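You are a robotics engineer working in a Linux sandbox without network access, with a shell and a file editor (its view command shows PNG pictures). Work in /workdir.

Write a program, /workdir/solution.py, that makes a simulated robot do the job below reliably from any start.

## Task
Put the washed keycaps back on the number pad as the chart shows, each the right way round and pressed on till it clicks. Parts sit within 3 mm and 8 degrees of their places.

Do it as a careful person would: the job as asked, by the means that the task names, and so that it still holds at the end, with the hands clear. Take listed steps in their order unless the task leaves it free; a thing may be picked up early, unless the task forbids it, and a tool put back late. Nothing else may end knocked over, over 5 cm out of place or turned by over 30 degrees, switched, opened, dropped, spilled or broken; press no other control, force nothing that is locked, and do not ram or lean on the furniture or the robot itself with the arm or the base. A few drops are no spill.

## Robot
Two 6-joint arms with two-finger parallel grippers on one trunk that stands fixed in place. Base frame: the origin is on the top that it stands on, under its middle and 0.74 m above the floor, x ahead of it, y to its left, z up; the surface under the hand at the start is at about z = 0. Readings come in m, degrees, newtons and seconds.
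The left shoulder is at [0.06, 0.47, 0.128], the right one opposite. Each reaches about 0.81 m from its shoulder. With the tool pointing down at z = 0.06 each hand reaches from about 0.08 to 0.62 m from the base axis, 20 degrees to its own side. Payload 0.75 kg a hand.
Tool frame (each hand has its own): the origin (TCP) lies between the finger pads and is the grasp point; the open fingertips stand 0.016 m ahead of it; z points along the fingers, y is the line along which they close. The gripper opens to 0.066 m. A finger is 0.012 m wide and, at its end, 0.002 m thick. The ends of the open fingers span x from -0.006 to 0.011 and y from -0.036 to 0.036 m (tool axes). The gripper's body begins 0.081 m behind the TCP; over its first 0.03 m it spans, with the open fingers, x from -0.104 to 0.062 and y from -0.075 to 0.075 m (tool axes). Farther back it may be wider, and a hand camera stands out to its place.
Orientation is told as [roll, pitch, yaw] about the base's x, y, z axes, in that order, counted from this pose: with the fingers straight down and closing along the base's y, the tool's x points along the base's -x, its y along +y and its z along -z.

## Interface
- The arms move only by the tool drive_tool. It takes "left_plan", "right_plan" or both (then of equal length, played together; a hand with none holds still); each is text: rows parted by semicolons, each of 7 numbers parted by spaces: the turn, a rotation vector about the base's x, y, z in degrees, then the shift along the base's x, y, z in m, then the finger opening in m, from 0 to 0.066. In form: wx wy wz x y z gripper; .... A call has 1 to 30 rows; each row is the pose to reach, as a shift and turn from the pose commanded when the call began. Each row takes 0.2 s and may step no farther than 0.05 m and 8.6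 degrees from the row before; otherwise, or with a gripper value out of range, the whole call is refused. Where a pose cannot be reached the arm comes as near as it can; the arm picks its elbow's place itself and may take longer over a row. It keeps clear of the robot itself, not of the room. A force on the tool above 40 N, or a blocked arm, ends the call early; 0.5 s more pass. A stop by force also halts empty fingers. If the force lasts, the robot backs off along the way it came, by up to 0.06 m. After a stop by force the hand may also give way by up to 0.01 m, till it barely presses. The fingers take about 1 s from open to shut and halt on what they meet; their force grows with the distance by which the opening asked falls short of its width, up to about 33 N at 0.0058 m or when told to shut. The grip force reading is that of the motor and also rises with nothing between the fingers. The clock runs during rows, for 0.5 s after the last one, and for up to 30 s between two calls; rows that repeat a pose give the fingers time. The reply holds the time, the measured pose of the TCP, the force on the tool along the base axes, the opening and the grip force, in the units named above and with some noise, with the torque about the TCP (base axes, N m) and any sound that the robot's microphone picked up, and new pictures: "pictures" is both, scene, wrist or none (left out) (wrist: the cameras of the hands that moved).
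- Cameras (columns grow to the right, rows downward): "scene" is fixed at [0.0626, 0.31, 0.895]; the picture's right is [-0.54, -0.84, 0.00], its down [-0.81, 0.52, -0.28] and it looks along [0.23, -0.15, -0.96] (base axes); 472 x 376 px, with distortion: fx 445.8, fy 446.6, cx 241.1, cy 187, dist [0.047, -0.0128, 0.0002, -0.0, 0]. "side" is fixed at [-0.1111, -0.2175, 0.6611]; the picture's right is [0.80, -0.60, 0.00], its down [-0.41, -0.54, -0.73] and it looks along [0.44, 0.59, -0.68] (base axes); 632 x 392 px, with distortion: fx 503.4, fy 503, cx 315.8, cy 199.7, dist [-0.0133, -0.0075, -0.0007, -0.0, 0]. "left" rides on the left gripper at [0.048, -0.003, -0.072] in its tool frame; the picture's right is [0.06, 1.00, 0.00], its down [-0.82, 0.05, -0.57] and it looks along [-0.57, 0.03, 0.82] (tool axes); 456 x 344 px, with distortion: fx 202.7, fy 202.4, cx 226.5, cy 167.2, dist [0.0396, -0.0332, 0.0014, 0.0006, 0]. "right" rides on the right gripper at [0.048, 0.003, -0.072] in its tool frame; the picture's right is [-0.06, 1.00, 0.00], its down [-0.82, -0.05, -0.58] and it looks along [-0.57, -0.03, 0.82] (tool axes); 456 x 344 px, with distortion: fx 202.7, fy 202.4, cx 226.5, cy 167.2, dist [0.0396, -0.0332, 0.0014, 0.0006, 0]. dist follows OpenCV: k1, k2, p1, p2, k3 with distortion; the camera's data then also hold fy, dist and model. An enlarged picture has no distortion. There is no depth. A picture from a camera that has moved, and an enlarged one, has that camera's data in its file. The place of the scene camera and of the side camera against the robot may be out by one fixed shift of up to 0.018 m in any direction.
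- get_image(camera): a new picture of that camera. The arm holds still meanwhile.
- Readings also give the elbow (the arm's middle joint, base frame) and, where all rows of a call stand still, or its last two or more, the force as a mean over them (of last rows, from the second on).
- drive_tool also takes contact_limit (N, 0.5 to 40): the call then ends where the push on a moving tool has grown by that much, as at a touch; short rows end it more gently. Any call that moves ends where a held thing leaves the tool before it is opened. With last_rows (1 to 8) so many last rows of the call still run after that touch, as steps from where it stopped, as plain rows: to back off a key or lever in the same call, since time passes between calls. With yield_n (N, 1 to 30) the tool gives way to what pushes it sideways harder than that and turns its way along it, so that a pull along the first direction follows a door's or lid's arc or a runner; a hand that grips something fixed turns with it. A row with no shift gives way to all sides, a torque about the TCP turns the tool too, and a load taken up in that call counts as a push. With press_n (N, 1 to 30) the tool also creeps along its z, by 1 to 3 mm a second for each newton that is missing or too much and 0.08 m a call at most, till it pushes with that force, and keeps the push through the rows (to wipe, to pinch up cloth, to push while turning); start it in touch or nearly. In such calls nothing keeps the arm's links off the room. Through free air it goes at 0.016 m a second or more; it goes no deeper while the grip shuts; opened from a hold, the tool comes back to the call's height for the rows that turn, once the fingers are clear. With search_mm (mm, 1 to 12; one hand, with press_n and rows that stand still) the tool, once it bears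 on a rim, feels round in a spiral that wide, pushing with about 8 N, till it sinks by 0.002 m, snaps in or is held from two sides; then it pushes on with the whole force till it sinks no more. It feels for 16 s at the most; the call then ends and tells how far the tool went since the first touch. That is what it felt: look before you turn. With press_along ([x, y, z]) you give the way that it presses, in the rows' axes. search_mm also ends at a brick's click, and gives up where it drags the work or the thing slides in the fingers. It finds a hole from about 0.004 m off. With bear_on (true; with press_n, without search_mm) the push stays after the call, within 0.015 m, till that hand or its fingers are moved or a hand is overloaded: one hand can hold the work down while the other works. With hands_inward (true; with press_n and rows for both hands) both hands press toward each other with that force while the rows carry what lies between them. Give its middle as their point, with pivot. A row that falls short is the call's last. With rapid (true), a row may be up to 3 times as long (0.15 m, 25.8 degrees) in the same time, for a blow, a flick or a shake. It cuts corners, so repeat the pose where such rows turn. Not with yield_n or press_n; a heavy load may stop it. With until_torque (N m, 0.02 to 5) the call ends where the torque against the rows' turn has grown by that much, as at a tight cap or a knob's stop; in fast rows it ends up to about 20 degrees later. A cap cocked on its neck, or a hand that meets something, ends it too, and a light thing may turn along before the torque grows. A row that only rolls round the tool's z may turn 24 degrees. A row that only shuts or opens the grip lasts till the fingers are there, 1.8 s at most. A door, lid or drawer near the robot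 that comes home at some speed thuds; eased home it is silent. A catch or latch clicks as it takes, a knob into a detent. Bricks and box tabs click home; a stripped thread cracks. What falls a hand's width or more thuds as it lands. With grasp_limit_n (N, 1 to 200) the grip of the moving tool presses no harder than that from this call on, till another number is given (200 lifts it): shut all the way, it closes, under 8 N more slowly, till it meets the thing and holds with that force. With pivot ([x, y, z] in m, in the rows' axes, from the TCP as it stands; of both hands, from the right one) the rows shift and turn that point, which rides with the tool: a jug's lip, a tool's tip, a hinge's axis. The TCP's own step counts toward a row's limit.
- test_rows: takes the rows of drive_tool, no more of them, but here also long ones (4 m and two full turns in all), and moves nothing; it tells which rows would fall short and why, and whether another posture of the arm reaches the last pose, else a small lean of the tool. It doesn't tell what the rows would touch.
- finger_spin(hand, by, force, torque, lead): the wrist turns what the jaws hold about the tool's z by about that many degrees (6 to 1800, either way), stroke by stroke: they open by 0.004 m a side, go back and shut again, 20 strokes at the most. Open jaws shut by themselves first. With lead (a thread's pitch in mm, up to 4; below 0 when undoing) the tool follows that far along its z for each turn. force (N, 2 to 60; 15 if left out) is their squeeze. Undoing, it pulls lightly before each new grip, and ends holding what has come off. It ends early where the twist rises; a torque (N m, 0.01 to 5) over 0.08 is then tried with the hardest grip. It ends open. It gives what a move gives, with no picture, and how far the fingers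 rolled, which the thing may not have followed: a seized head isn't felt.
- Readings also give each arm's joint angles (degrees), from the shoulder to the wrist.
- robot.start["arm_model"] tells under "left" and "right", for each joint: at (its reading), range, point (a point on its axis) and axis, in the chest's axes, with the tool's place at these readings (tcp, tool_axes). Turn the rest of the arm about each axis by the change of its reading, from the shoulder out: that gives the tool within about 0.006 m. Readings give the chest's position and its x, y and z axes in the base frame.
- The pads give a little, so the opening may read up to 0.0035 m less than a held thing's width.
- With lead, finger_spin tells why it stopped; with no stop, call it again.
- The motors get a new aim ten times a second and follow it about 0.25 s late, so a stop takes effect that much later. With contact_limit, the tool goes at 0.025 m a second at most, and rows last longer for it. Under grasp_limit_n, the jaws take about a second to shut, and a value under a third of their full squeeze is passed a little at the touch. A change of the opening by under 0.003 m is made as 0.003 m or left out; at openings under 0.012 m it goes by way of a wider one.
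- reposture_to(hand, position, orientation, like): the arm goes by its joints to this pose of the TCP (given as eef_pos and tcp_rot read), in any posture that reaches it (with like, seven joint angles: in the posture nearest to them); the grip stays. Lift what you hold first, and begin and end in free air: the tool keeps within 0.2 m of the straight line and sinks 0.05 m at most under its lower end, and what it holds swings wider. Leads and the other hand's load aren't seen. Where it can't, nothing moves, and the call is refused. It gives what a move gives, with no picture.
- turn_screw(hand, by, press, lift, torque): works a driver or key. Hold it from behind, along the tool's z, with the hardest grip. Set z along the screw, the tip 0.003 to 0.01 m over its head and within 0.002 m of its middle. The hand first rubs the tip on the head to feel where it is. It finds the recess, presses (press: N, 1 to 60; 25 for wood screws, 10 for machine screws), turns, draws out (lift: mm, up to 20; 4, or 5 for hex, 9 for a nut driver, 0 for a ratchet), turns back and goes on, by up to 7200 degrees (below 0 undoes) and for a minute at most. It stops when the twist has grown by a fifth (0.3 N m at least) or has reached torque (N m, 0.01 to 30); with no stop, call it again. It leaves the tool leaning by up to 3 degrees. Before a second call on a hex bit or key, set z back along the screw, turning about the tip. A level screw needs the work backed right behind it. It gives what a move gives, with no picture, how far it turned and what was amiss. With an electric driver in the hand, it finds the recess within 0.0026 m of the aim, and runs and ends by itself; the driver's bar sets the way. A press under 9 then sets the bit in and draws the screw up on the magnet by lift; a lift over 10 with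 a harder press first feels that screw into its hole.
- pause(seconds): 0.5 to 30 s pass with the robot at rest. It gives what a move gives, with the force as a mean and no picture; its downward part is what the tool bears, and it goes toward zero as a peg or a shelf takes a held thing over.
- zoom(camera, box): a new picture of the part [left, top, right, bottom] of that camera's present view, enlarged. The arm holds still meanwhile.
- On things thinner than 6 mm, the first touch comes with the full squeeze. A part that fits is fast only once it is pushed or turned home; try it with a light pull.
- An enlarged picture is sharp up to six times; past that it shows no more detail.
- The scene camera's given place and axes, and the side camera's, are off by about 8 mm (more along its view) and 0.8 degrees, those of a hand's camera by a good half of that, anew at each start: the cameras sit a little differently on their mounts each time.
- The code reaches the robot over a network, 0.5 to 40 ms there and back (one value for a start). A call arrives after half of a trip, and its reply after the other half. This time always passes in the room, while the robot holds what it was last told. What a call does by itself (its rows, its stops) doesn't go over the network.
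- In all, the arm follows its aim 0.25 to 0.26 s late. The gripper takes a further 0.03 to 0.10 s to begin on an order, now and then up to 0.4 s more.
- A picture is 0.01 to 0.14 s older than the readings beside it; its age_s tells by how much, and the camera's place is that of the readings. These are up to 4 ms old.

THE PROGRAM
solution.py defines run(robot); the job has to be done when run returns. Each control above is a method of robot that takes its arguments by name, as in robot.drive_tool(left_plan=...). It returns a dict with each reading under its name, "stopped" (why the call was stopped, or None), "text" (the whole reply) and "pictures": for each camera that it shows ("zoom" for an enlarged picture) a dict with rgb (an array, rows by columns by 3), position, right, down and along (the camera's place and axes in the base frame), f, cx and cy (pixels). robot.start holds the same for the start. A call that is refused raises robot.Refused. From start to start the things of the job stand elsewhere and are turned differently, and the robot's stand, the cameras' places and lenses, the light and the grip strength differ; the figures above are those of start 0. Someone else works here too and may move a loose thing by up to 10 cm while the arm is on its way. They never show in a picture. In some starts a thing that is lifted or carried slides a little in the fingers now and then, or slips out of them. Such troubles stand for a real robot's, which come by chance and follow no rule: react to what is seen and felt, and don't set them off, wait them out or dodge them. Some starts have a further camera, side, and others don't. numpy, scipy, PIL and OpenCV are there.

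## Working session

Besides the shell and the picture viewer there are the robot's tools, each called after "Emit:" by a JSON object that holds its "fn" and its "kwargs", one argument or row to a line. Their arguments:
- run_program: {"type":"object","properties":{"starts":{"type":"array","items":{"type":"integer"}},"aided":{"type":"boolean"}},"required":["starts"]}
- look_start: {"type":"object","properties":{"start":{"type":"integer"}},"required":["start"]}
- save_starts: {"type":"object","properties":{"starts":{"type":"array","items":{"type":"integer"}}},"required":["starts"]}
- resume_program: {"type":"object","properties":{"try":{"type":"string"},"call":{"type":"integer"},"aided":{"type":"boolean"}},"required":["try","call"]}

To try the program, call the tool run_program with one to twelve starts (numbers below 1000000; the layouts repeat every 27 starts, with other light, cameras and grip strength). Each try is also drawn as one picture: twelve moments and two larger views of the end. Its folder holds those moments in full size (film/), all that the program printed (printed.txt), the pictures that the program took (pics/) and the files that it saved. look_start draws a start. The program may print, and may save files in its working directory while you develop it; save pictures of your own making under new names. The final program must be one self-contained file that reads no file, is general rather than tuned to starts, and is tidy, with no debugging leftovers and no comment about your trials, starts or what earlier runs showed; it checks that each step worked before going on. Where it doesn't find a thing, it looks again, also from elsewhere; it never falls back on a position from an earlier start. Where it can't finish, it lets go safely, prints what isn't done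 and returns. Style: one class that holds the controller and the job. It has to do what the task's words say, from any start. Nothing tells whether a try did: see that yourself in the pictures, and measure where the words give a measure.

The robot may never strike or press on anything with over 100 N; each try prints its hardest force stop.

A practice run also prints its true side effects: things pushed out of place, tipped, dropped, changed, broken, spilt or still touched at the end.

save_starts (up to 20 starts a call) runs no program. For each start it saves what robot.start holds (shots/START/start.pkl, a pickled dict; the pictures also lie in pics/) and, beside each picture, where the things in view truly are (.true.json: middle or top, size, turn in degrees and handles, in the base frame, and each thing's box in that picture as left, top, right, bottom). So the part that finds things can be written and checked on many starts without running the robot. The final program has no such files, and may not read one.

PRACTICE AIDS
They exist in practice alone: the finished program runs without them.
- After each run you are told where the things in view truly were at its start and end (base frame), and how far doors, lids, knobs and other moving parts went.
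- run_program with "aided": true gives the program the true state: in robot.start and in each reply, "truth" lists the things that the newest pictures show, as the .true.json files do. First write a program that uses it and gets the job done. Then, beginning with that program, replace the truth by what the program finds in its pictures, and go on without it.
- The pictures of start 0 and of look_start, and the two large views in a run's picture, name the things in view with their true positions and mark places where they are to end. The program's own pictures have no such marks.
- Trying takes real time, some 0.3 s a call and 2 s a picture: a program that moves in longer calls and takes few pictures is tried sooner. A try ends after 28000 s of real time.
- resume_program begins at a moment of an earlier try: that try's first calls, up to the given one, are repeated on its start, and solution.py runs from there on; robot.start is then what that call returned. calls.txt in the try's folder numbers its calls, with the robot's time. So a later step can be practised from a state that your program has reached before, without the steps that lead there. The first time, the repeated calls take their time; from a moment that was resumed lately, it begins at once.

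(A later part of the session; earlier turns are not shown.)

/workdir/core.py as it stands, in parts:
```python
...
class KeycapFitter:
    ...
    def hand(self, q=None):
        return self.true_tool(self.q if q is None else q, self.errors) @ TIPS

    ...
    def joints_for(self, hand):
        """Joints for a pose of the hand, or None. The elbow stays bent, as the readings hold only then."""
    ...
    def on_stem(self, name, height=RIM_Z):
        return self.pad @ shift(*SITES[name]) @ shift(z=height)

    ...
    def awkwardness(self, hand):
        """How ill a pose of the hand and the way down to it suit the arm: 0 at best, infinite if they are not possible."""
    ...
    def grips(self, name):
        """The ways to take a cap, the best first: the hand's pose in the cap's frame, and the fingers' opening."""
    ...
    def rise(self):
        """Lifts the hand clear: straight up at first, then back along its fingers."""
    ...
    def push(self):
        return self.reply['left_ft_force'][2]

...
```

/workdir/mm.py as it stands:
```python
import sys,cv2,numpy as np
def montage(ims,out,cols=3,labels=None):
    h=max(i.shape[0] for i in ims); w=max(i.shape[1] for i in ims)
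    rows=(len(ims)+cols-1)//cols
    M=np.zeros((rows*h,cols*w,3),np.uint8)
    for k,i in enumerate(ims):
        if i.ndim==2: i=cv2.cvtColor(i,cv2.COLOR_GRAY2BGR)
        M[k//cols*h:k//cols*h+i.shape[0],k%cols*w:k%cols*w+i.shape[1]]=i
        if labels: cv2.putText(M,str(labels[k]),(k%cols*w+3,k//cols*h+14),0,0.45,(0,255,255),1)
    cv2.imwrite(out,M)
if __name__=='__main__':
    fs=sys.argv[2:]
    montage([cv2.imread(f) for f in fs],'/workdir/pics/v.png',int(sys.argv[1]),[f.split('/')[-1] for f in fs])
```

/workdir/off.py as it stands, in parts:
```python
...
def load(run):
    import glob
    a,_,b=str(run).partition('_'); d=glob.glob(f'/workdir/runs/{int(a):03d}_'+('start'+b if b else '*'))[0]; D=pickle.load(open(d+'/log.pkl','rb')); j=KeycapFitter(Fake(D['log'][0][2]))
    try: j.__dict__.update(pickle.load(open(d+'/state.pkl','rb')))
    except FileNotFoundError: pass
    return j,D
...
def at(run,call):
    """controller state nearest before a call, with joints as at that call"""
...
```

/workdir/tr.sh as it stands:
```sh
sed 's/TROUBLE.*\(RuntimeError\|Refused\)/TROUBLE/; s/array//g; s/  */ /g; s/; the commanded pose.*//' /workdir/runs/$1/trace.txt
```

```bash
cd /workdir && sh tr.sh 037_start26 | uniq -f3 | cut -c1-200 | head -75
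```

```text
#58 70s None calibrated True [357.5 145.7 -90.7]
#98 99s None 17 found
#107 112s num picked 3.5:(-0.9 -0.9 3.9)1N 0.3:(-0.9 -0.3 -0.4)2N w 0.0147 held [-3.5 0. -3. -0.1 29.7 -0.2] 2 d5.4
#112 117s num held [-3.8 0. -3.1 -0.3 29.7 0.4] -2 d5.6 pad [357.3 145.9 -90.7]
#117 124s num slip True 6.5:(1.6 -2.0 9.3)1N 2.8:(3.0 -2.7 4.7)1N 1.6:(0.8 -1.7 0.4)1N 0.8:(0.9 -1.3 0.3)1N -2.4:(0.2 0.2 -1.3)1N
#120 127s num press True 32.5[ 3 -2 16] 31.7[ 4 -4 21] 31.7[ 4 -3 5]
#133 145s slash picked 3.5:(-1.2 0.4 2.8)2N 0.3:(-1.0 0.2 0.6)2N w 0.0145 held [-0. -0. -4.7 -0.1 -0. -0.2] 0 d4.7
#138 151s slash held [-0.4 -0.1 -4.6 -0.1 -0. 0. ] 0 d4.6 pad [357.1 145.9 -90.3]
#146 160s slash slip True 11.5:(-2.5 -0.3 11.4)1N 10.5:(-2.1 0.1 8.6)0N 9.5:(-0.5 1.0 8.0)0N 6.5:(2.2 -0.4 7.5)-0N 2.8:(2.3 -0.7 4.8)1N 1.6:(1.2 -1.3 2.0)-0N 0.8:(-0.0 0.4 -0.6)-0N -2.4:(-0.0 0.2 -1.3
#148 162s slash press True 30.1[ 2 -2 17] 30.2[-1 1 3]
#162 180s star picked 3.5:(2.0 -0.8 8.0)1N 3.5:(1.6 0.8 3.0)1N 0.3:(-0.0 0.4 -0.2)1N w 0.0158 held [ 1. 0. -5. 0.3 -19.9 -0. ] -1 d6.7
#168 188s star held [ 1.2 -0.2 -5.7 0.2 -19.9 -0.8] -1 d7.4 pad [356.8 146.1 -90.3]
#172 194s star slip False 11.5:(1.0 0.0 17.2)0N 6.5:(0.1 -0.3 13.5)1N 2.8:(-0.3 -0.3 4.5)2N -2.4:(-0.9 -0.3 -0.1)12N
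#178 200s star held [ 4.7 -0.1 -8.7 0.1 -19.9 -1.1] -1 d10.4 pad [356.8 146. -90.2]
#190 214s star slip False 11.5:(0.8 1.6 11.5)-0N 10.5:(-0.2 -0.1 11.5)-0N 6.5:(-0.2 -1.1 8.6)-0N 2.8:(-0.6 -0.7 4.2)0N 1.6:(-1.1 -1.0 4.6)-1N 0.8:(-1.0 -1.0 4.6)0N -2.4:(-0.3 -0.7 3.3)8N 3.8:(-0.1 -0.
#196 220s star held [ 4.7 -0.1 -8.6 0.1 -19.9 -1.1] -1 d10.3 pad [356.7 145.8 -90.3]
#203 228s star slip False 11.5:(-3.4 0.5 10.8)-1N 10.5:(-0.3 -0.9 14.6)-1N 6.5:(2.2 -2.1 12.4)0N 2.8:(1.5 -0.7 6.7)1N 1.6:(0.6 0.7 3.2)3N 0.8:(0.6 0.7 3.2)7N -2.4:(0.7 0.5 3.1)14N
#204 231s star TROUBLE its socket does not find the stem TRUE [403 135 60] -90 1
#214 251s star PUT [ 93. 212. 0.] tilt 0 3.5:(0.9 0.6 3.5)1N 0.3:(1.0 0.5 1.8)5N 0.3:(1.0 0.0 1.6)12N 0.3:(0.9 0.3 1.5)16N TRUE [ 99 208 6] 121 0
#214 251s star SEARCH from [ 93. 212. 0.] TRUE [ 99 208 6] 121 0
#217 255s star FOUND True [ 95. 214. 12.] False TRUE [ 99 208 6] 121 0
#228 268s star picked 11.3:(0.3 0.9 8.9)1N 3.5:(0.4 -1.2 6.1)2N 3.5:(0.8 -0.2 3.3)2N 0.3:(0.7 -0.3 0.6)2N w 0.0143 held [-0.5 -0. -3.7 -0. 9.7 0.1] -2 d4.5
#234 276s star held [-0.5 -0.1 -3.1 -0.1 9.7 0.8] -2 d3.9 pad [357.1 146.1 -90.3]
#237 280s star slip True 6.5:(0.5 0.6 5.7)1N 2.8:(0.7 0.5 3.9)2N -2.4:(0.7 0.2 -2.5)4N
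#239 282s star press True 31.5[ 0 2 17] 31.5[-2 1 7]
#252 300s minus picked 3.5:(-0.8 0.3 3.1)2N 0.3:(-0.5 -0.1 0.6)1N w 0.015 held [-0.2 -0. -5.6 -0.1 0. -0.1] 2 d5.6
#257 306s minus held [-0.7 -0.1 -5.1 -0.1 0. 0.3] -2 d5.1 pad [357.4 145.9 -90.1]
#260 310s minus slip True 6.5:(-0.6 0.0 6.9)2N 2.8:(-0.5 0.0 2.0)2N -2.4:(-0.0 0.2 -2.5)2N
#262 312s minus press True 29.4[ 3 -1 18] 29.4[-1 1 4]
#276 330s seven picked 12.1:(0.8 0.5 10.7)1N 3.5:(-0.8 1.1 5.2)2N 3.5:(-1.2 2.2 0.3)-0N w 0.0145 held [-0.7 0. -4.7 0.4 0. 0. ] -1 d4.7
#282 339s seven held [-0.3 -0.2 -4.2 0.4 0. -0. ] -1 d4.2 pad [357.3 145.8 -90.1]
#286 344s seven slip True 11.5:(-0.2 1.4 9.9)1N 6.5:(0.2 0.1 6.3)2N 2.8:(-0.1 0.5 3.4)1N -2.4:(-0.4 -0.1 -2.5)5N
#288 347s seven press True 30.5[ 0 0 16] 30.5[ 1 -1 9]
#301 363s eight picked 3.5:(-2.1 -1.0 3.3)2N 0.3:(-1.3 -1.7 -0.1)2N w 0.015 held [ 1.6 -0. -6.1 -0.1 0. -0.2] 0 d6.1
#306 368s eight held [ 2.1 -0.1 -6.5 -0.1 0. 0.2] 0 d6.5 pad [356.7 145.9 -89.6]
#313 376s eight slip True 11.5:(0.7 1.6 10.8)1N 10.5:(0.7 1.7 10.6)1N 9.5:(-0.1 1.0 9.2)1N 6.5:(-0.6 -1.1 7.5)2N 2.8:(-0.2 -1.2 3.5)2N 1.6:(-0.4 0.1 1.4)1N -2.4:(0.1 0.1 -2.2)1N
#315 378s eight press True 28.3[-1 1 21] 28.3[-1 0 8]
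#328 395s nine picked 3.5:(-1.2 0.9 2.3)1N 0.3:(-1.3 1.2 0.1)2N w 0.0147 held [-1.1 -0. -5. -0.1 0.1 -0.1] -1 d5.0
#333 401s nine held [-0.9 -0.1 -4.8 -0.1 0.1 0.7] -1 d4.8 pad [357.2 145.6 -89.7]
#337 406s nine slip True 6.5:(1.7 1.6 6.4)1N 2.8:(0.2 1.5 3.1)2N 1.6:(-0.2 0.8 -0.1)2N -2.4:(-0.1 0.0 -1.5)2N
#339 409s nine press True 30.0[ 0 -1 15] 30.0[1 0 2]
#355 428s plus picked 10.0:(-2.8 0.1 7.4)-1N 5.4:(0.1 -0.7 6.2)1N 3.5:(0.3 -1.2 4.4)0N 0.3:(0.4 -1.0 1.7)2N 0.3:(0.5 0.3 -0.6)1N w 0.034 held [-0.5 0. -5.7 0.1 0. 0.1] -2 d5.7
#361 438s plus held [-0.5 -0.1 -5.9 0.1 0. 0.5] -2 d5.9 pad [356.6 146.9 -89.3]
#365 443s plus slip True 11.5:(-1.2 0.1 12.2)1N 6.5:(-1.1 0.7 6.4)2N 2.8:(-0.7 0.3 2.6)1N -2.4:(-0.2 0.9 -1.8)2N
#367 446s plus press True 28.3[ 2 -2 17] 28.3[0 1 2]
#381 466s four picked 3.5:(-1.0 -0.4 4.6)2N 0.3:(-0.4 0.2 -0.1)2N w 0.0147 held [-3.5 -0. -3. -0.1 30.2 0.2] -2 d5.5
#387 475s four held [-3.5 -0. -2.9 -0.3 30.2 1. ] -2 d5.5 pad [355.3 148.9 -89.6]
#395 484s four slip True 11.5:(1.7 -0.4 11.7)1N 10.5:(-1.5 -1.1 9.8)0N 9.5:(-1.6 -0.2 8.5)0N 6.5:(-0.2 0.9 7.9)2N 2.8:(0.8 0.7 1.9)2N 1.6:(0.3 0.5 1.7)1N -2.4:(0.8 -0.1 -1.0)1N -2.0:(0.0 -0.0 -2.2)2N
#398 488s four press True 32.5[ 4 -3 14] 31.6[ 4 -4 17] 31.5[ 1 -1 3]
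#413 508s five picked 11.6:(-1.9 -0.2 9.4)1N 3.5:(-0.3 -0.4 6.1)1N 3.5:(-0.4 0.3 3.0)1N 0.3:(-0.5 1.4 -1.3)2N w 0.015 held [-0.3 0. -6.4 0.4 0.2 0.1] -2 d6.4
#418 514s five held [-0.8 -0.1 -5.7 0.4 0.2 0. ] -2 d5.8 pad [355.5 149. -89.7]
#422 519s five slip True 11.5:(0.7 1.0 11.1)2N 6.5:(-0.1 0.5 7.4)1N 2.8:(-0.1 -0.4 3.4)0N -2.4:(0.5 -0.1 -2.5)8N
#425 523s five press True 29.8[ 2 -1 15] 28.7[ 1 0 25] 28.7[ 1 -1 4]
#439 539s six TROUBLE the fingers did not get a good hold of it 3.5:(-0.8 -0.5 5.5)1N 3.5:(-0.6 -0.7 3.7)1N 0.3:(0.4 0.0 -0.4)1N TRUE [354 63 6] -70 0
#453 558s six picked 12.8:(-2.4 2.9 9.7)0N 7.7:(-1.3 2.1 7.6)0N 5.6:(1.8 -0.0 6.2)-0N 0.3:(1.9 -1.6 2.3)1N 0.3:(2.2 -2.2 1.7)1N 0.3:(0.5 0.2 -0.9)1N w 0.015 held [ 0.6 0. -5.9 0. -0. -0.1] 1 d5.9
#458 563s six held [ 0.7 -0.2 -5.9 0. -0. 0.4] 1 d5.9 pad [355.1 149.3 -89.8]
#463 569s six slip True 6.5:(0.2 0.1 4.0)1N 2.8:(-0.4 -1.2 2.8)1N 1.6:(-0.4 -0.3 1.2)2N -2.4:(-0.1 -0.5 -0.2)1N -1.2:(0.2 0.1 -1.5)1N
#466 572s six press True 29.3[ 0 0 16] 28.4[ 2 -2 21] 28.4[ 1 1 -2]
#473 581s one TROUBLE it is no longer where it was seen TRUE [309 380 6] 151 0
#473 581s one SEARCH from [306. 384. 12.] TRUE [309 380 6] 151 0
#507 608s one OUTLINE suspects 1 0.86 [468 369 6] t180 0.85 [495 376 6] t180
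#522 620s one OUTLINE examine 5 0.39 [472 371 24] t76 0.26 [467 370 19] t78
#537 632s one OUTLINE examine 5 0.51 [497 374 20] t166 0.33 [495 376 4] t156
#552 644s one OUTLINE examine 5 0.47 [475 346 23] t156 0.34 [476 342 -7] t143
#555 648s one OUTLINE suspects 1 0.80 [473 347 6] t180 0.67 [455 358 6] t180
#624 737s one OUTLINE examine 3 0.60 [477 345 22] t158 0.38 [464 355 17] t158
#624 737s one FOUND True [479. 346. 16.] True TRUE [309 380 6] 151 0
#627 742s one OUTLINE check_place 1 0.57 [484 355 22] t158 0.33 [475 340 22] t158
#627 742s one TROUBLE it is no longer where it was seen TRUE [309 380 6] 151 0
#631 749s one OUTLINE check_place 1 0.83 [477 345 22] t158 0.77 [489 361 22] t158
#631 749s one TROUBLE it is no longer where it was seen TRUE [309 380 6] 151 0
#634 753s one OUTLINE check_place 1 0.57 [482 352 22] t158
#636 755s one OUTLINE check_place 1 0.63 [481 350 22] t158
#640 760s one TROUBLE the hand does not get down to it 18.9:(2.5 1.6 18.3)4N 16.3:(2.7 1.6 18.1)10N 16.1:(2.2 1.6 18.2)9N 0.3:(3.2 1.0 17.7)30N TRUE [309 380 6] 151 0
#644 765s one OUTLINE check_place 1 0.67 [486 360 22] t158 0.60 [476 343 22] t158
```

```bash
cd /workdir && sh tr.sh 037_start20 | uniq -f3 | grep -v "slip True\|picked" | cut -c1-200 | head -75; sh tr.sh 037_start13 | uniq -f3 | cut -c1-200 | sed -n 30,44p
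```

```text
#55 67s None calibrated True [ 360. 182. -112.1]
#106 106s None 17 found
#122 128s num held [-1.3 0.1 -4.5 -0.2 9.9 0.8] -1 d5.4 pad [ 359.9 182.1 -112.2]
#132 140s num press True 31.0[ 2 -2 14] 29.6[ 4 -3 25] 30.0[-1 1 0]
#150 162s slash held [ 0.1 0.2 -4.2 -0.2 -0.1 0.5] 0 d4.2 pad [ 359.1 182.4 -111.7]
#159 173s slash press True 30.4[ 2 -1 16] 29.6[ 2 -3 23] 29.9[0 0 0]
#172 189s star TROUBLE the fingers did not get a good hold of it 3.5:(-0.4 -0.0 3.3)0N 0.3:(-0.3 0.5 -2.0)0N TRUE [423 -9 6] -113 0
#188 209s star held [-2.2 0.2 -2.7 -0.2 30. 1.3] -1 d5.2 pad [ 359. 182.4 -111.8]
#196 219s star press True 32.4[ 1 -1 15] 31.4[ 3 -3 21] 31.6[-1 3 6]
#214 241s minus held [ 0.3 0.1 -5.8 0.1 -0.1 0.3] 0 d5.8 pad [ 358.2 182.9 -112.3]
#221 249s minus press True 30.4[ 1 0 16] 29.6[ 2 0 24] 29.9[1 0 3]
#240 274s seven held [ 0.2 0.2 -4.9 -0. -0.1 0.1] -1 d4.9 pad [ 358.2 183.2 -112.3]
#248 284s seven press True 29.6[-3 1 16] 29.8[-2 1 3]
#266 305s eight held [ 0.2 0.2 -3.5 -0.1 -10.3 0.3] -1 d4.4 pad [ 357.5 182.9 -111.8]
#276 317s eight press True 31.3[ 0 0 15] 30.3[ 1 -2 22] 30.8[-1 0 -2]
#294 339s nine held [ 1.6 0.2 -1.4 0.3 -30.2 1.2] -1 d3.9 pad [ 357.6 183.6 -111.7]
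#299 345s nine slip False 11.5:(-3.1 0.7 9.8)-0N 10.5:(-1.1 0.4 11.1)-2N 6.5:(0.2 0.1 11.7)-1N 2.8:(3.2 -3.0 9.4)1N 1.6:(0.5 -1.9 5.4)5N
#305 351s nine TROUBLE it is not seen in the fingers TRUE [366 171 41] -112 27
#315 370s nine PUT [103. 113. 0.] tilt 0 3.5:(-0.7 -2.0 11.2)-0N 3.5:(-1.1 -0.3 4.0)3N 0.3:(-0.8 -0.8 3.1)6N 0.3:(-0.5 0.3 -1.2)4N TRUE [ 98 118 6] -152 0
#315 370s nine SEARCH from [103. 113. 0.] TRUE [ 98 118 6] -152 0
#318 372s nine FOUND True [104. 112. 12.] False TRUE [ 98 118 6] -152 0
#332 389s nine held [ 0.3 0.2 -5.1 -0.2 -0.1 0.1] -1 d5.1 pad [ 357.5 183.4 -111.8]
#343 402s nine press True 29.2[-2 1 17] 29.4[-2 2 2]
#356 419s plus TROUBLE the fingers did not get a good hold of it 3.5:(-0.3 1.1 2.8)1N 0.3:(-1.5 1.5 -2.5)1N TRUE [289 28 6] -158 0
#372 440s plus held [ 1.1 0.1 -5.6 0.1 0.1 -0.4] 2 d5.6 pad [ 356.6 183.4 -112.3]
#378 448s plus press True 29.2[ 0 -2 16] 28.2[ 2 -3 24] 28.4[0 0 3]
#396 470s four held [ 0.9 0.1 -4.3 0.1 -0.1 -0.2] 1 d4.3 pad [ 355.6 183.4 -112.9]
#401 477s four press True 29.8[ 3 -2 13] 30.0[0 1 3]
#419 498s five held [-0.6 0.1 -5.9 0.2 -0.1 -0.3] 0 d5.9 pad [ 355. 184.3 -112.4]
#429 511s five press True 28.8[ 1 -1 16] 28.0[ 1 -1 19] 28.3[1 1 0]
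#447 532s six held [-0.3 0.1 -6.5 -0.2 0.2 -0.1] 0 d6.6 pad [ 355.3 185.3 -112.7]
#453 539s six press True 27.9[ 1 0 16] 28.1[-1 2 5]
#471 562s one held [-1.5 0.2 -4.9 -0.2 -0.1 -0.3] -1 d4.9 pad [ 355.4 184.2 -112.9]
#479 572s one press True 29.7[ 1 -1 17] 28.7[ 2 -2 20] 28.9[ 0 -1 0]
#499 600s two held [-0.4 0.2 -4.2 0.1 10. -0.8] 1 d5.1 pad [ 356. 184.4 -113.1]
#507 609s two press True 29.6[ 0 -1 18] 29.8[-1 0 2]
#525 632s three held [-0.2 0.1 -5.3 -0.2 -0. -0.3] -1 d5.3 pad [ 356. 184.4 -113.4]
#531 640s three press True 28.9[ 1 -1 17] 29.1[ 0 -1 3]
#551 668s enter held [-1.1 0.2 -5.1 0.2 0.1 -0. ] -1 d5.1 pad [ 355.9 184.6 -113.3]
#557 675s enter press True 30.0[ 1 -3 16] 29.0[ 2 -4 19] 29.1[ 0 -1 0]
#575 696s zero held [-1.2 0.2 -4.5 -0.3 10.1 1. ] 0 d5.4 pad [ 355.2 185.7 -113.7]
#583 706s zero press True 29.8[ 1 -2 17] 28.8[ 1 0 19] 29.1[ 2 -2 0]
#596 722s dot TROUBLE the fingers did not get a good hold of it 3.5:(0.1 1.0 3.9)2N 0.3:(1.5 1.2 -1.8)1N 
#612 746s dot held [-0.5 0.3 -5.8 -0. 0.3 0.3] 1 d5.8 pad [ 353.9 187.5 -113.7]
#617 752s dot press True 28.2[ 2 -2 14] 28.4[ 1 -1 1]
 #623 759.0 None {'heard': 'thud'}
#289 339s eight slip True 11.5:(-2.1 -0.3 12.0)-0N 10.5:(-1.2 0.4 11.7)0N 6.5:(-0.1 -0.6 10.7)0N 2.8:(1.8 -2.1 5.1)0N 1.6:(1.3 -1.5 1.9)1N 0.8:(0.9 -1.4 0.7)0N -2.4:(-0.0 0.2 -2.2)4N
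#291 341s eight press True 31.7[ 1 -2 16] 31.8[ 0 -1 0]
#304 357s nine picked 3.5:(-2.0 1.2 2.7)1N 0.3:(-0.0 1.1 0.8)2N w 0.0145 held [ 0.5 0. -4.2 0.1 0.1 -0.2] 0 d4.2
#309 364s nine held [ 0.4 -0.2 -4.3 0.1 0.1 -0.1] 0 d4.3 pad [297.4 200.4 -89.8]
#315 371s nine slip True 6.5:(-0.2 -0.9 5.4)2N 2.8:(-1.2 0.0 2.5)2N 1.6:(-1.1 0.3 1.1)1N 0.8:(-1.1 0.3 0.7)1N -2.4:(0.5 -0.8 -1.2)1N -2.2:(0.8 -0.0 -1.7)3N
#318 375s nine press True 31.0[ 1 0 16] 30.1[ 1 -2 20] 30.3[ 0 0 -1]
#333 396s plus picked 7.7:(-1.4 1.3 6.9)1N 3.5:(0.3 0.5 3.3)1N 0.3:(0.1 -0.1 0.8)1N w 0.015 held [-1. 0. -3.5 0.4 10. 0. ] 1 d4.4
#338 404s plus held [-0.6 -0.1 -4.7 0.5 10. -0.7] 1 d5.6 pad [295.8 201.4 -89.8]
#342 408s plus slip True 11.5:(-0.3 -0.7 12.1)1N 6.5:(-0.6 0.0 6.1)0N 2.8:(-0.8 0.4 1.7)1N -2.4:(0.1 0.1 -1.8)2N
#344 411s plus press True 29.3[ 1 -1 19] 29.4[2 0 5]
 #352 422.0 None {'left hand out of reach, approached as far as the arm can': "row 7 (row 7: the arm would meet the robot's body; short by 0.004 m and 0.0 degrees)"}
 #355 423.8 None {'left hand out of reach, approached as far as the arm can': "row 2 (row 2: the arm would meet the robot's body; short by 0.006 m and 0.0 degrees)"}
 #356 424.5 None {'left hand out of reach, approached as far as the arm can': "row 1 (row 1: the arm would meet the robot's body; short by 0.003 m and 0.0 degrees)"}
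 #359 427.0 None {'left hand out of reach, approached as far as the arm can': "row 2 (row 2: the arm would meet the robot's body; short by 0.006 m and 0.0 degrees)"}
 #364 431.7 None {'left hand out of reach, approached as far as the arm can': "row 2 (row 2: the arm would meet the robot's body; short by 0.005 m and 0.0 degrees)"}
```

```bash
cd /workdir && sh tr.sh 037_start13 | uniq -f3 | cut -c1-220 | sed -n 45,56p; cat ls_.py; python3 ls_.py 37_12 six 417 430;  python3 ls_.py 37_26 six 462 471; python3 ls_.py 37_20 three 614 626
```

```text
 #366 433.2 None {'left hand out of reach, approached as far as the arm can': "row 1 (row 1: the arm would meet the robot's body; short by 0.003 m and 0.0 degrees)"}
 #367 434.1 None {'left hand out of reach, approached as far as the arm can': "row 2 (row 2: the arm would meet the robot's body; short by 0.006 m and 0.0 degrees)"}
 #369 436.0 None {'left hand out of reach, approached as far as the arm can': "row 2 (row 2: the arm would meet the robot's body; short by 0.005 m and 0.0 degrees)"}
 #370 437.0 None {'left hand out of reach, approached as far as the arm can': "row 2 (row 2: the arm would meet the robot's body; short by 0.006 m and 0.0 degrees)"}
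 #372 438.7 None {'left hand out of reach, approached as far as the arm can': "row 2 (row 2: the arm would meet the robot's body; short by 0.005 m and 0.0 degrees)"}
#374 440s four TROUBLE the hand does not get down to it 3.5:(-2.3 0.5 15.8)1N 3.5:(-2.6 0.5 15.0)0N 13.0:(-0.9 0.3 12.5)1N 0.3:(-1.0 0.3 12.2)2N 0.3:(-1.3 0.3 12.0)2N 0.3:(-1.4 0.6 11.8)-0N 0.3:(-1.6 0.7 11.7)1N TRUE [19
#374 440s four TROUBLE row 1 steps farther than a row can; nothing moved TRUE [198 486 6] -146 0
from off import *
run,n,a,b=sys.argv[1],sys.argv[2],int(sys.argv[3]),int(sys.argv[4])
for k in range(a,b+1):
    j,D=at(run,k); f,arg,x=D['log'][k]
    if f=='drive_tool':
        t=[t for t in x.get('truth',[]) if t['name'].startswith(n+' k')]; h=j.hand()
        print(k,len(arg['left_plan'].split(';')),x['time'],(h[:3,3]/MM).round(1),'tilt %.0f'%(np.arccos(-h[2,2])/DEG),(j.q/DEG).round().astype(int),np.round(x['left_ft_force']).astype(int),x['left_gripper_width'],t and [t[0][q] for q in('centre','yaw','tilt')],x.get('heard',''),str(x['stopped'] or '')[:17])
    elif f=='test_rows' and 'short' in x['text']: print(k,x['text'][:200])
417 4 495.3 [244.2 144.9  38.8] tilt 0 [  62   12  109   -3   59 -116] [ 0 -1  2] 0.0149 [[0.248, 0.142, 0.039], -90.0, 0]  
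418 3 496.4 [243.7 144.2  35.3] tilt 1 [  62   12  110   -3   58 -117] [ 0 -1  2] 0.0149 [[0.247, 0.142, 0.036], -90.0, 0]  
419 4 497.8 [244.3 144.3  29.4] tilt 0 [  62   13  110   -3   57 -117] [ 0 -1  1] 0.0149 [[0.248, 0.142, 0.03], -90.0, 0]  
420 4 499.1 [244.7 144.1  27.8] tilt 1 [  61   13  110   -3   57 -117] [ 1 -2 16] 0.0146 [[0.248, 0.142, 0.028], -90.0, 0] snap 
421 3 500.3 [244.7 144.1  27.8] tilt 1 [  61   13  110   -3   57 -117] [ 2 -2  1] 0.0146 [[0.248, 0.142, 0.029], -90.0, 0]  
422 2 501.2 [244.6 144.3  28. ] tilt 1 [  61   13  110   -3   57 -117] [ 0 -2  3] 0.0169 [[0.248, 0.142, 0.029], -90.0, 0]  
423 5 502.8 [243.1 145.7  38.2] tilt 0 [  62   12  109   -3   60 -117] [ 0  0 -7] 0.0173 [[0.247, 0.143, 0.039], -91.0, 1]  
425 6 504.6 [242.7 143.8  32.6] tilt 8 [  66   11  113  -12   53 -108] [ 0 -2 -2] 0.0175 [[0.246, 0.141, 0.033], -91.0, 5]  
426 7 506.6 [244.3 142.4  32.6] tilt 7 [  58   16  105    4   63 -123] [-3  5  0] 0.018 [[0.248, 0.14, 0.031], -89.0, 3]  
427 5 508.1 [247.7 146.7  37. ] tilt 0 [  61   13  109   -3   59 -118] [ 3 -3 -6] 0.0182 [[0.252, 0.144, 0.036], -91.0, 5]  
429 8 510.3 [247.7 146.2  60.9] tilt 0 [  61   10  107   -3   63 -118] [ 0  0 -7] 0.0182 [[0.252, 0.144, 0.06], -90.0, 6]  
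462 3 567.6 [355.7 139.2  32.3] tilt 0 [49 25 90 -4 65 47] [ 0 -1  1] 0.015 [[0.359, 0.136, 0.032], -89.0, 1]  
463 3 568.8 [356.1 139.8  31. ] tilt 0 [49 25 90 -4 65 47] [ 1 -2  1] 0.015 [[0.36, 0.137, 0.031], -89.0, 1]  
464 4 570.1 [356.  139.8  29.3] tilt 0 [49 26 90 -4 64 47] [ 0  0 16] 0.0145 [[0.359, 0.137, 0.029], -89.0, 0]  
465 4 571.4 [356.  139.8  28.4] tilt 0 [49 26 90 -4 64 47] [ 2 -2 21] 0.0145 [[0.36, 0.137, 0.028], -89.0, 0] snap 
466 3 572.5 [355.8 139.8  28.4] tilt 0 [49 26 90 -4 64 47] [ 1  1 -2] 0.0145 [[0.359, 0.137, 0.029], -89.0, 0]  
467 2 573.5 [355.7 140.1  28.5] tilt 0 [49 26 90 -4 64 47] [0 0 2] 0.017 [[0.359, 0.137, 0.029], -89.0, 0]  
468 5 575.0 [354.4 140.8  34.4] tilt 1 [49 26 89 -4 67 47] [ 0  0 -5] 0.0173 [[0.358, 0.138, 0.035], -89.0, 1]  
470 8 577.2 [354.6 140.4  55.1] tilt 1 [49 24 87 -4 71 47] [ 1 -1 -6] 0.0173 [[0.358, 0.138, 0.055], -89.0, 1]  
614 3 748.4 [314.7 193.7  34.9] tilt 0 [ 46  11 110   5  58  19] [0 0 1] 0.0149 [[0.328, 0.189, 0.029], -115.0, 0]  
615 3 749.5 [314.6 194.6  30.6] tilt 0 [ 46  12 111   5  57  19] [ 1 -1  2] 0.0149 [[0.328, 0.189, 0.029], -115.0, 0]  
616 4 750.9 [314.8 194.3  28.2] tilt 0 [ 46  12 111   5  57  19] [ 2 -2 14] 0.0148 [[0.328, 0.189, 0.029], -115.0, 0] snap 
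617 3 752.0 [314.8 194.5  28.4] tilt 1 [ 45  12 111   5  57  19] [ 1 -1  1] 0.0148 [[0.328, 0.19, 0.029], -115.0, 0]  
618 2 752.9 [314.8 194.4  28.4] tilt 1 [ 45  12 111   5  57  18] [ 1 -2  3] 0.0166 [[0.328, 0.189, 0.029], -115.0, 0]  
619 5 754.4 [314.1 196.   37.2] tilt 2 [ 45  11 110   5  60  18] [-1 -1 -6] 0.0169 [[0.327, 0.191, 0.035], -115.0, 5]  
621 8 756.6 [314.4 196.2  61. ] tilt 1 [ 45   9 108   5  64  19] [ 0  0 -6] 0.0176 [[0.325, 0.192, 0.053], -115.0, 18]  
623 9 759.0 [379.9 171.1 165.1] tilt 10 [40 22 69  7 98 14] [-3  2 -2] 0.0167 [[0.293, 0.221, 0.029], -131.0, 0] thud 
626 6 761.1 [343.7 195.  159.3] tilt 10 [41 13 83  7 93 14] [ 4 -3  1] 0.0167 [[0.293, 0.221, 0.029], -131.0, 0]  
```

```bash
cd /workdir && cat > st1.py <<'E'
from off import *
import re,glob,sys
rows=[]
for run in sys.argv[1:]:
    a,b=run.split('_'); L=open(f'runs/{int(a):03d}_start{b}/trace.txt').read().splitlines()
    for i,l in enumerate(L):
        m=re.match(r'#(\d+) \S+ (\w+) +press True',l)
        if not m: continue
        k,name=int(m[1]),m[2]
        if k>700: break
        held=[x for x in L[:i] if f' {name}    held' in x][-1]; kk,d=held.split('] ')[1].split()[:2]
        lean=float(held.split('[')[1].split(']')[0].split()[4])
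        j,D=at(run,k); z0=j.hand()[2,3]; H=j.hand()
        g=inv(j.on_stem(name,SEAT_Z))@H
        ax=np.abs(g[:2,1]).argmax()
        nb=sum(1 for o in j.seated if abs((SITES[o]-SITES[name])[1-ax])<PITCH*.6+0*EXTRA[o][1-ax] and abs((SITES[o]-SITES[name])[ax])<PITCH*1.1+(EXTRA[o][ax]+EXTRA[name][ax])/2)
        w=j.reply['left_gripper_width']
        t0={t['name']:t for t in j.reply.get('truth',[])}.get('number pad')
        j,D=at(run,k+2); z1=j.hand()[2,3]
        t1={t['name']:t for t in j.reply.get('truth',[])}.get('number pad')
        mv=(np.array(t1['centre'])-t0['centre'])/MM if t0 and t1 else np.zeros(3)
        tip=z0/MM-5*abs(np.sin(lean*DEG))
        rows.append((nb>0,tip,f"{run} {name} nb{nb} {d} lean{lean:.0f} tip{tip:.1f} w{w/MM:.1f} rise{(z1-z0)/MM:.0f} F{j.push():.0f} pad{mv.round().astype(int)}"))
for nb,tip,s in sorted(rows):
    if nb and (tip<29.3 or 'F-5' in s or 'F-6' in s or 'F-4' in s): print(s)
print([re.search(r'rise(\d+) F(\S+)',s).groups() for nb,tip,s in rows if not nb])
E
python3 st1.py 37_10 37_12 37_13 37_26 37_3 37_20; python3 ls_.py 37_13 four 347 356
```

```text
37_10 dot nb1 d7.4 lean0 tip27.3 w14.6 rise13 F-2 pad[0 0 0]
37_10 zero nb2 d6.2 lean10 tip27.3 w14.3 rise14 F-4 pad[-1  2  0]
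37_3 nine nb1 d6.6 lean10 tip27.7 w14.4 rise11 F-3 pad[1 0 0]
37_12 zero nb1 d6.4 lean-0 tip27.8 w14.8 rise14 F-2 pad[0 1 0]
37_12 six nb2 d6.4 lean0 tip27.8 w14.6 rise10 F-7 pad[-1  2 10]
37_12 dot nb1 d6.2 lean-0 tip27.9 w14.6 rise14 F-2 pad[0 1 0]
37_3 three nb1 d6.0 lean-0 tip27.9 w14.6 rise12 F-2 pad[-1  1  0]
37_12 enter nb1 d6.5 lean-10 tip28.0 w14.4 rise13 F-3 pad[-1  0  0]
37_3 two nb1 d6.5 lean0 tip28.0 w14.5 rise13 F-1 pad[1 0 0]
37_20 six nb1 d6.6 lean0 tip28.0 w14.8 rise13 F-2 pad[ 0 -1  0]
37_10 one nb1 d5.8 lean10 tip28.1 w14.3 rise14 F-4 pad[1 0 0]
37_3 dot nb1 d6.7 lean-0 tip28.2 w14.6 rise12 F-3 pad[2 0 0]
37_20 zero nb2 d5.4 lean10 tip28.3 w14.6 rise13 F-3 pad[-1  2  0]
37_26 plus nb1 d5.9 lean0 tip28.3 w33.8 rise6 F-3 pad[-1  1  0]
37_12 five nb1 d5.6 lean-10 tip28.3 w14.2 rise15 F-3 pad[0 0 0]
37_20 five nb1 d5.9 lean-0 tip28.3 w14.8 rise13 F-2 pad[0 0 0]
37_20 plus nb1 d5.6 lean0 tip28.3 w33.8 rise12 F-2 pad[0 0 0]
37_26 eight nb1 d6.5 lean0 tip28.3 w14.7 rise7 F-2 pad[1 0 0]
37_20 dot nb2 d5.8 lean0 tip28.4 w14.8 rise9 F-6 pad[-3  1  4]
37_26 six nb2 d5.9 lean-0 tip28.4 w14.5 rise6 F-5 pad[-2  1  6]
37_10 six nb1 d5.8 lean0 tip28.5 w14.3 rise15 F-3 pad[0 0 0]
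37_10 eight nb1 d5.8 lean-0 tip28.5 w14.3 rise14 F-3 pad[0 0 0]
37_13 plus nb1 d5.6 lean10 tip28.5 w14.5 rise14 F-2 pad[-1  1  0]
37_10 five nb1 d5.1 lean0 tip28.7 w14.3 rise14 F-3 pad[-1  2  0]
37_12 eight nb1 d6.0 lean-10 tip28.7 w14.2 rise13 F-2 pad[0 1 0]
37_3 enter nb1 d5.6 lean0 tip28.7 w14.4 rise11 F-2 pad[-1  1  0]
37_26 five nb1 d5.8 lean0 tip28.7 w14.5 rise8 F-2 pad[0 1 0]
37_3 six nb2 d5.5 lean-0 tip28.8 w14.3 rise11 F-2 pad[0 1 0]
37_20 two nb1 d5.1 lean10 tip29.0 w14.2 rise12 F-3 pad[0 0 0]
37_12 plus nb1 d4.9 lean10 tip29.0 w14.0 rise14 F-3 pad[-1  0  0]
37_26 four nb1 d5.5 lean30 tip29.0 w14.3 rise11 F-2 pad[0 0 0]
37_10 enter nb1 d5.2 lean0 tip29.0 w13.9 rise12 F-2 pad[-1  1  0]
37_10 two nb1 d5.2 lean0 tip29.0 w13.9 rise14 F-3 pad[0 2 0]
37_3 zero nb2 d4.8 lean20 tip29.0 w14.0 rise13 F-2 pad[ 1 -1  0]
37_20 enter nb1 d5.1 lean0 tip29.1 w14.2 rise13 F-3 pad[0 1 0]
37_3 seven nb1 d5.2 lean20 tip29.1 w14.0 rise11 F-3 pad[0 0 0]
37_10 seven nb1 d5.0 lean10 tip29.1 w13.9 rise14 F-3 pad[0 0 0]
37_20 three nb1 d5.3 lean-0 tip29.1 w14.2 rise14 F-2 pad[ 0 -1  0]
37_20 star nb1 d5.2 lean30 tip29.1 w14.2 rise12 F-4 pad[0 0 0]
37_10 plus nb1 d5.0 lean0 tip29.2 w13.9 rise13 F-3 pad[0 2 0]
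37_3 eight nb1 d5.0 lean30 tip29.3 w14.0 rise14 F-2 pad[ 0 -1  0]
[('14', '-2'), ('13', '-3'), ('14', '-2'), ('13', '-2'), ('14', '-2'), ('12', '-2'), ('14', '-2'), ('14', '-3'), ('14', '-3'), ('13', '-3'), ('15', '-3'), ('15', '-2'), ('16', '-2'), ('16', '-3'), ('15', '-2'), ('16', '-2'), ('8', '-2'), ('9', '-2'), ('6', '-2'), ('5', '-2'), ('8', '-3'), ('14', '-3'), ('10', '-2'), ('11', '-2'), ('11', '-3'), ('11', '-2'), ('12', '-3'), ('13', '-2'), ('13', '-2'), ('10', '-2'), ('13', '-2'), ('12', '-2'), ('14', '-2')]
348 8 416.0 [305.4 172.4  59.8] tilt 10 [47 17 98  6 73 43] [ 0  0 -2] 0.0173 [[0.198, 0.486, 0.006], -146.0, 0]  
350 16 420.0 [209.7 471.4  63.1] tilt 19 [ 17 -21 144 -13  73 -33] [ 3 -1  1] 0.0264 [[0.198, 0.486, 0.006], -146.0, 0]  
352 8 422.0 [195.7 487.3  24.8] tilt 20 [ 15 -17 151 -15  64 -33] [ 1 -1  2] 0.0264 [[0.198, 0.486, 0.006], -146.0, 0]  
353 1 422.8 [195.5 487.4  24.7] tilt 20 [ 15 -17 150 -15  64 -33] [0 0 1] 0.0264 [[0.198, 0.486, 0.006], -146.0, 0]  
355 5 423.8 [195.3 487.5  24.6] tilt 20 [ 15 -17 151 -15  64 -33] [ 0 -1  1] 0.0264 [[0.198, 0.486, 0.006], -146.0, 0]  
356 3 424.5 [195.2 487.5  24.6] tilt 20 [ 15 -17 151 -15  64 -33] [ 0 -1  1] 0.0264 [[0.198, 0.486, 0.006], -146.0, 0]  
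```

```bash
cd /workdir && python3 - <<'E'
from off import *
j,D=at('37_13',349)
for k in (349,350,352):
    f,a,x=D['log'][k]; print(k,f,x['text'][:330].replace('\n',' | ')); print('   last rows',a['left_plan'].split(';')[-1], len(a['left_plan'].split(';')))
print(j.sag/DEG,j.band/DEG,j.arm.limits/DEG, j.errors[:6]/DEG, j.errors[6:9]/MM, j.arm.points[1])
for g,o in j.grips('four')[:12:2]:
    h=j.loose['four']@g; print((j.joints_for(h)/DEG).round(),o,round(j.awkwardness(h),1))
E
grep -h "robot's body\|meet" runs/0[23]*/trace.txt | cut -c1-200 | awk '{print $1}' | wc -l; grep -c "meet" runs/0[23]*/trace.txt
```

```text
349 test_rows every row is in reach
   last rows  5.91206 9.78098 -54.79735 -0.11128 0.31153 -0.06041 0.02600 30
350 drive_tool time: 420.0 | left_eef_pos: [0.2144, 0.4655, 0.0785] | left_tcp_rot: [0.4, 19.3, -55.8] | left_ft_force: [2.8, -1.0, 0.8] | left_ft_torque: [-0.06, -0.04, 0.03] | left_gripper_width: 0.0264 | left_grip_force: 0.0 | left_joint angles: [17.5, -21.2, 0.0, 143.9, -12.8, 72.9, -33.0] | left_elbow: [0.01, 0.4859, 0.4289] | right_eef_pos: [0.3952, -0.47
   last rows  6.19654 9.41577 -54.87161 -0.10192 0.29677 -0.00635 0.02600 16
352 drive_tool time: 422.0 | left_eef_pos: [0.2004, 0.4813, 0.0401] | left_tcp_rot: [0.0, 21.0, -56.5] | left_ft_force: [0.9, -0.6, 1.7] | left_ft_torque: [0.03, 0.1, 0.08] | left_gripper_width: 0.0264 | left_grip_force: 0.0 | left_joint angles: [15.0, -17.2, 0.0, 150.5, -15.4, 63.6, -32.5] | left_elbow: [0.0289, 0.478, 0.4318] | left hand out of reach, approac
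   last rows  1.39281 1.89838 -0.04268 -0.01449 0.01602 -0.04522 0.02600 8
[-0.19 -0.28 -0.55  0.08  0.12 -0.07] [0.18 0.62 0.56 0.3  0.35 0.16] [[-175.  175.]
 [-104.   70.]
 [   2.  178.]
 [-175.  175.]
 [-105.  126.]
 [-175.  175.]] [-0.02 -0.36 -0.06  0.54 -0.14 -0.01] [-0.45  0.47  0.78] [0.06 0.47 0.13]
[ 15. -14. 152. -16.  59. -31.] 0.026000000000000002 0.4
[ 21.  -6. 148. -19.  65. -23.] 0.026000000000000002 0.3
[ 20.  -7. 149. -20.  65. 156.] 0.026000000000000002 0.6
[ 15. -14. 152. -16.  59. -31.] 0.021 0.4
[ 21.  -6. 148. -19.  65. -23.] 0.021 0.3
[ 20.  -7. 149. -20.  65. 156.] 0.021 0.6
14
runs/020_start0/trace.txt:0
runs/020_start1/trace.txt:0
runs/020_start2/trace.txt:0
runs/020_start3/trace.txt:0
runs/021_start4/trace.txt:0
runs/021_start5/trace.txt:0
runs/021_start6/trace.txt:0
runs/021_start7/trace.txt:0
runs/024_start7/trace.txt:0
runs/025_start7/trace.txt:0
runs/026_start7/trace.txt:0
runs/028_start7/trace.txt:0
runs/029_start7/trace.txt:0
runs/030_start7/trace.txt:0
runs/031_start7/trace.txt:0
runs/032_start7/trace.txt:0
runs/033_start7/trace.txt:0
runs/034_start8/trace.txt:0
runs/034_start9/trace.txt:0
runs/035_start7/trace.txt:0
runs/037_start10/trace.txt:0
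runs/037_start12/trace.txt:0
runs/037_start13/trace.txt:14
runs/037_start20/trace.txt:0
runs/037_start26/trace.txt:0
runs/037_start3/trace.txt:0
```

```bash
cd /workdir && python3 - <<'E'
import pickle,glob,numpy as np,sys
sys.path.insert(0,'/workdir')
for f in sorted(glob.glob('runs/0[23]*/log.pkl')):
    if 'start26' in f: continue
    D=pickle.load(open(f,'rb'))
    Q=np.array([x['left_joint angles'] for n,k,x in D['log'] if 'left_joint angles' in x])
    i=Q[:,3].argmax(); T=[x['text'][:150] for n,k,x in D['log'] if n=='test_rows' and 'every row' not in x['text']]
    print(f[5:17],Q[i],len(T),T[:1])
    del D
E
```

```text
020_start0/l [ 22.8 -11.9   0.  149.2  46.8  39.9  73.6] 35 ["left hand would fall short: row 27, 28, 29, 30 (row 27: the arm would meet the robot's body; short by 0.003 m and 0.0 degrees; no clear posture reache"]
020_start1/l [   4.3  -17.5    0.   152.2   14.3   44.  -101.6] 616 ['left hand would fall short: row 20, 21, 22, 23, 24, 25, 26, 27, 28, 29, 30 (row 20: joint 6 at its end (1 is at the shoulder); short by 0.004 m and 60']
020_start2/l [ 18.9 -17.2   0.  154.7  28.8  47.7  63.9] 588 ['left hand would fall short: row 20, 21, 22, 23, 24, 25, 26, 27, 28, 29, 30 (row 20: joint 6 at its end (1 is at the shoulder); short by 0.002 m and 34']
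020_start3/l [ 10.8  -7.1   0.  142.9  -1.3  54.    6.2] 19 ["left hand would fall short: row 27, 28, 29, 30 (row 27: the arm would meet the robot's body; short by 0.005 m and 0.0 degrees; no clear posture reache"]
021_start4/l [ 71.9   1.6   0.  138.9 -64.3  43.4 -56.5] 0 []
021_start5/l [ 19.3 -16.5   0.  154.6  30.6  49.3  66. ] 3 ['left hand would fall short: row 28 (row 28: joint 6 at its end (1 is at the shoulder); short by 0.009 m and 302.0 degrees; another posture of the arm ']
021_start6/l [ 72.4  -1.8   0.  135.9   5.9  54.9   8.2] 0 []
021_start7/l [112.6  -1.9   0.  144.5  -9.1  66.4  -9.8] 0 []
024_start7/l [112.5  -0.8   0.  144.6  -9.3  65.6  -9.4] 0 []
025_start7/l [ 44.3  -2.2   0.  140.5  19.9  54.6  43.2] 0 []
026_start7/l [ 19.4  -0.9   0.  143.9   5.2  66.5   7.3] 0 []
030_start7/l [ 19.7  -0.9   0.  143.8   5.4  66.5   7.1] 0 []
031_start7/l [ 19.6  -0.8   0.  143.5   5.3  66.9   7.3] 0 []
034_start8/l [ 34.2  -1.5   0.  144.1  12.8  64.8  16.5] 3 ["left hand would fall short: row 30 (row 30: the arm would meet the robot's body; short by 0.01 m and 0.0 degrees; no clear posture reaches the last po"]
034_start9/l [   4.9    1.9    0.   141.7   55.7   47.  -127.5] 4 ['left hand would fall short: row 30 (row 30: joint 6 at its end (1 is at the shoulder); short by 0.007 m and 236.0 degrees; another posture of the arm ']
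035_start7/l [ 44.3  -3.    0.  140.4  20.   55.8  43.6] 0 []
037_start10/ [ 98.    3.6   0.  136.  -51.9  48.2 120.9] 0 []
037_start12/ [ 65.    1.2   0.  139.7 -12.5  68.9  -9.2] 0 []
037_start13/ [ 14.8 -16.2   0.  150.8 -15.4  62.5 -32.2] 0 []
037_start20/ [  31.9   -1.2    0.   141.2   24.4   65.7 -157.4] 0 []
037_start3/l [   2.   -15.4    0.   150.5   11.6   46.1 -101.7] 0 []
```

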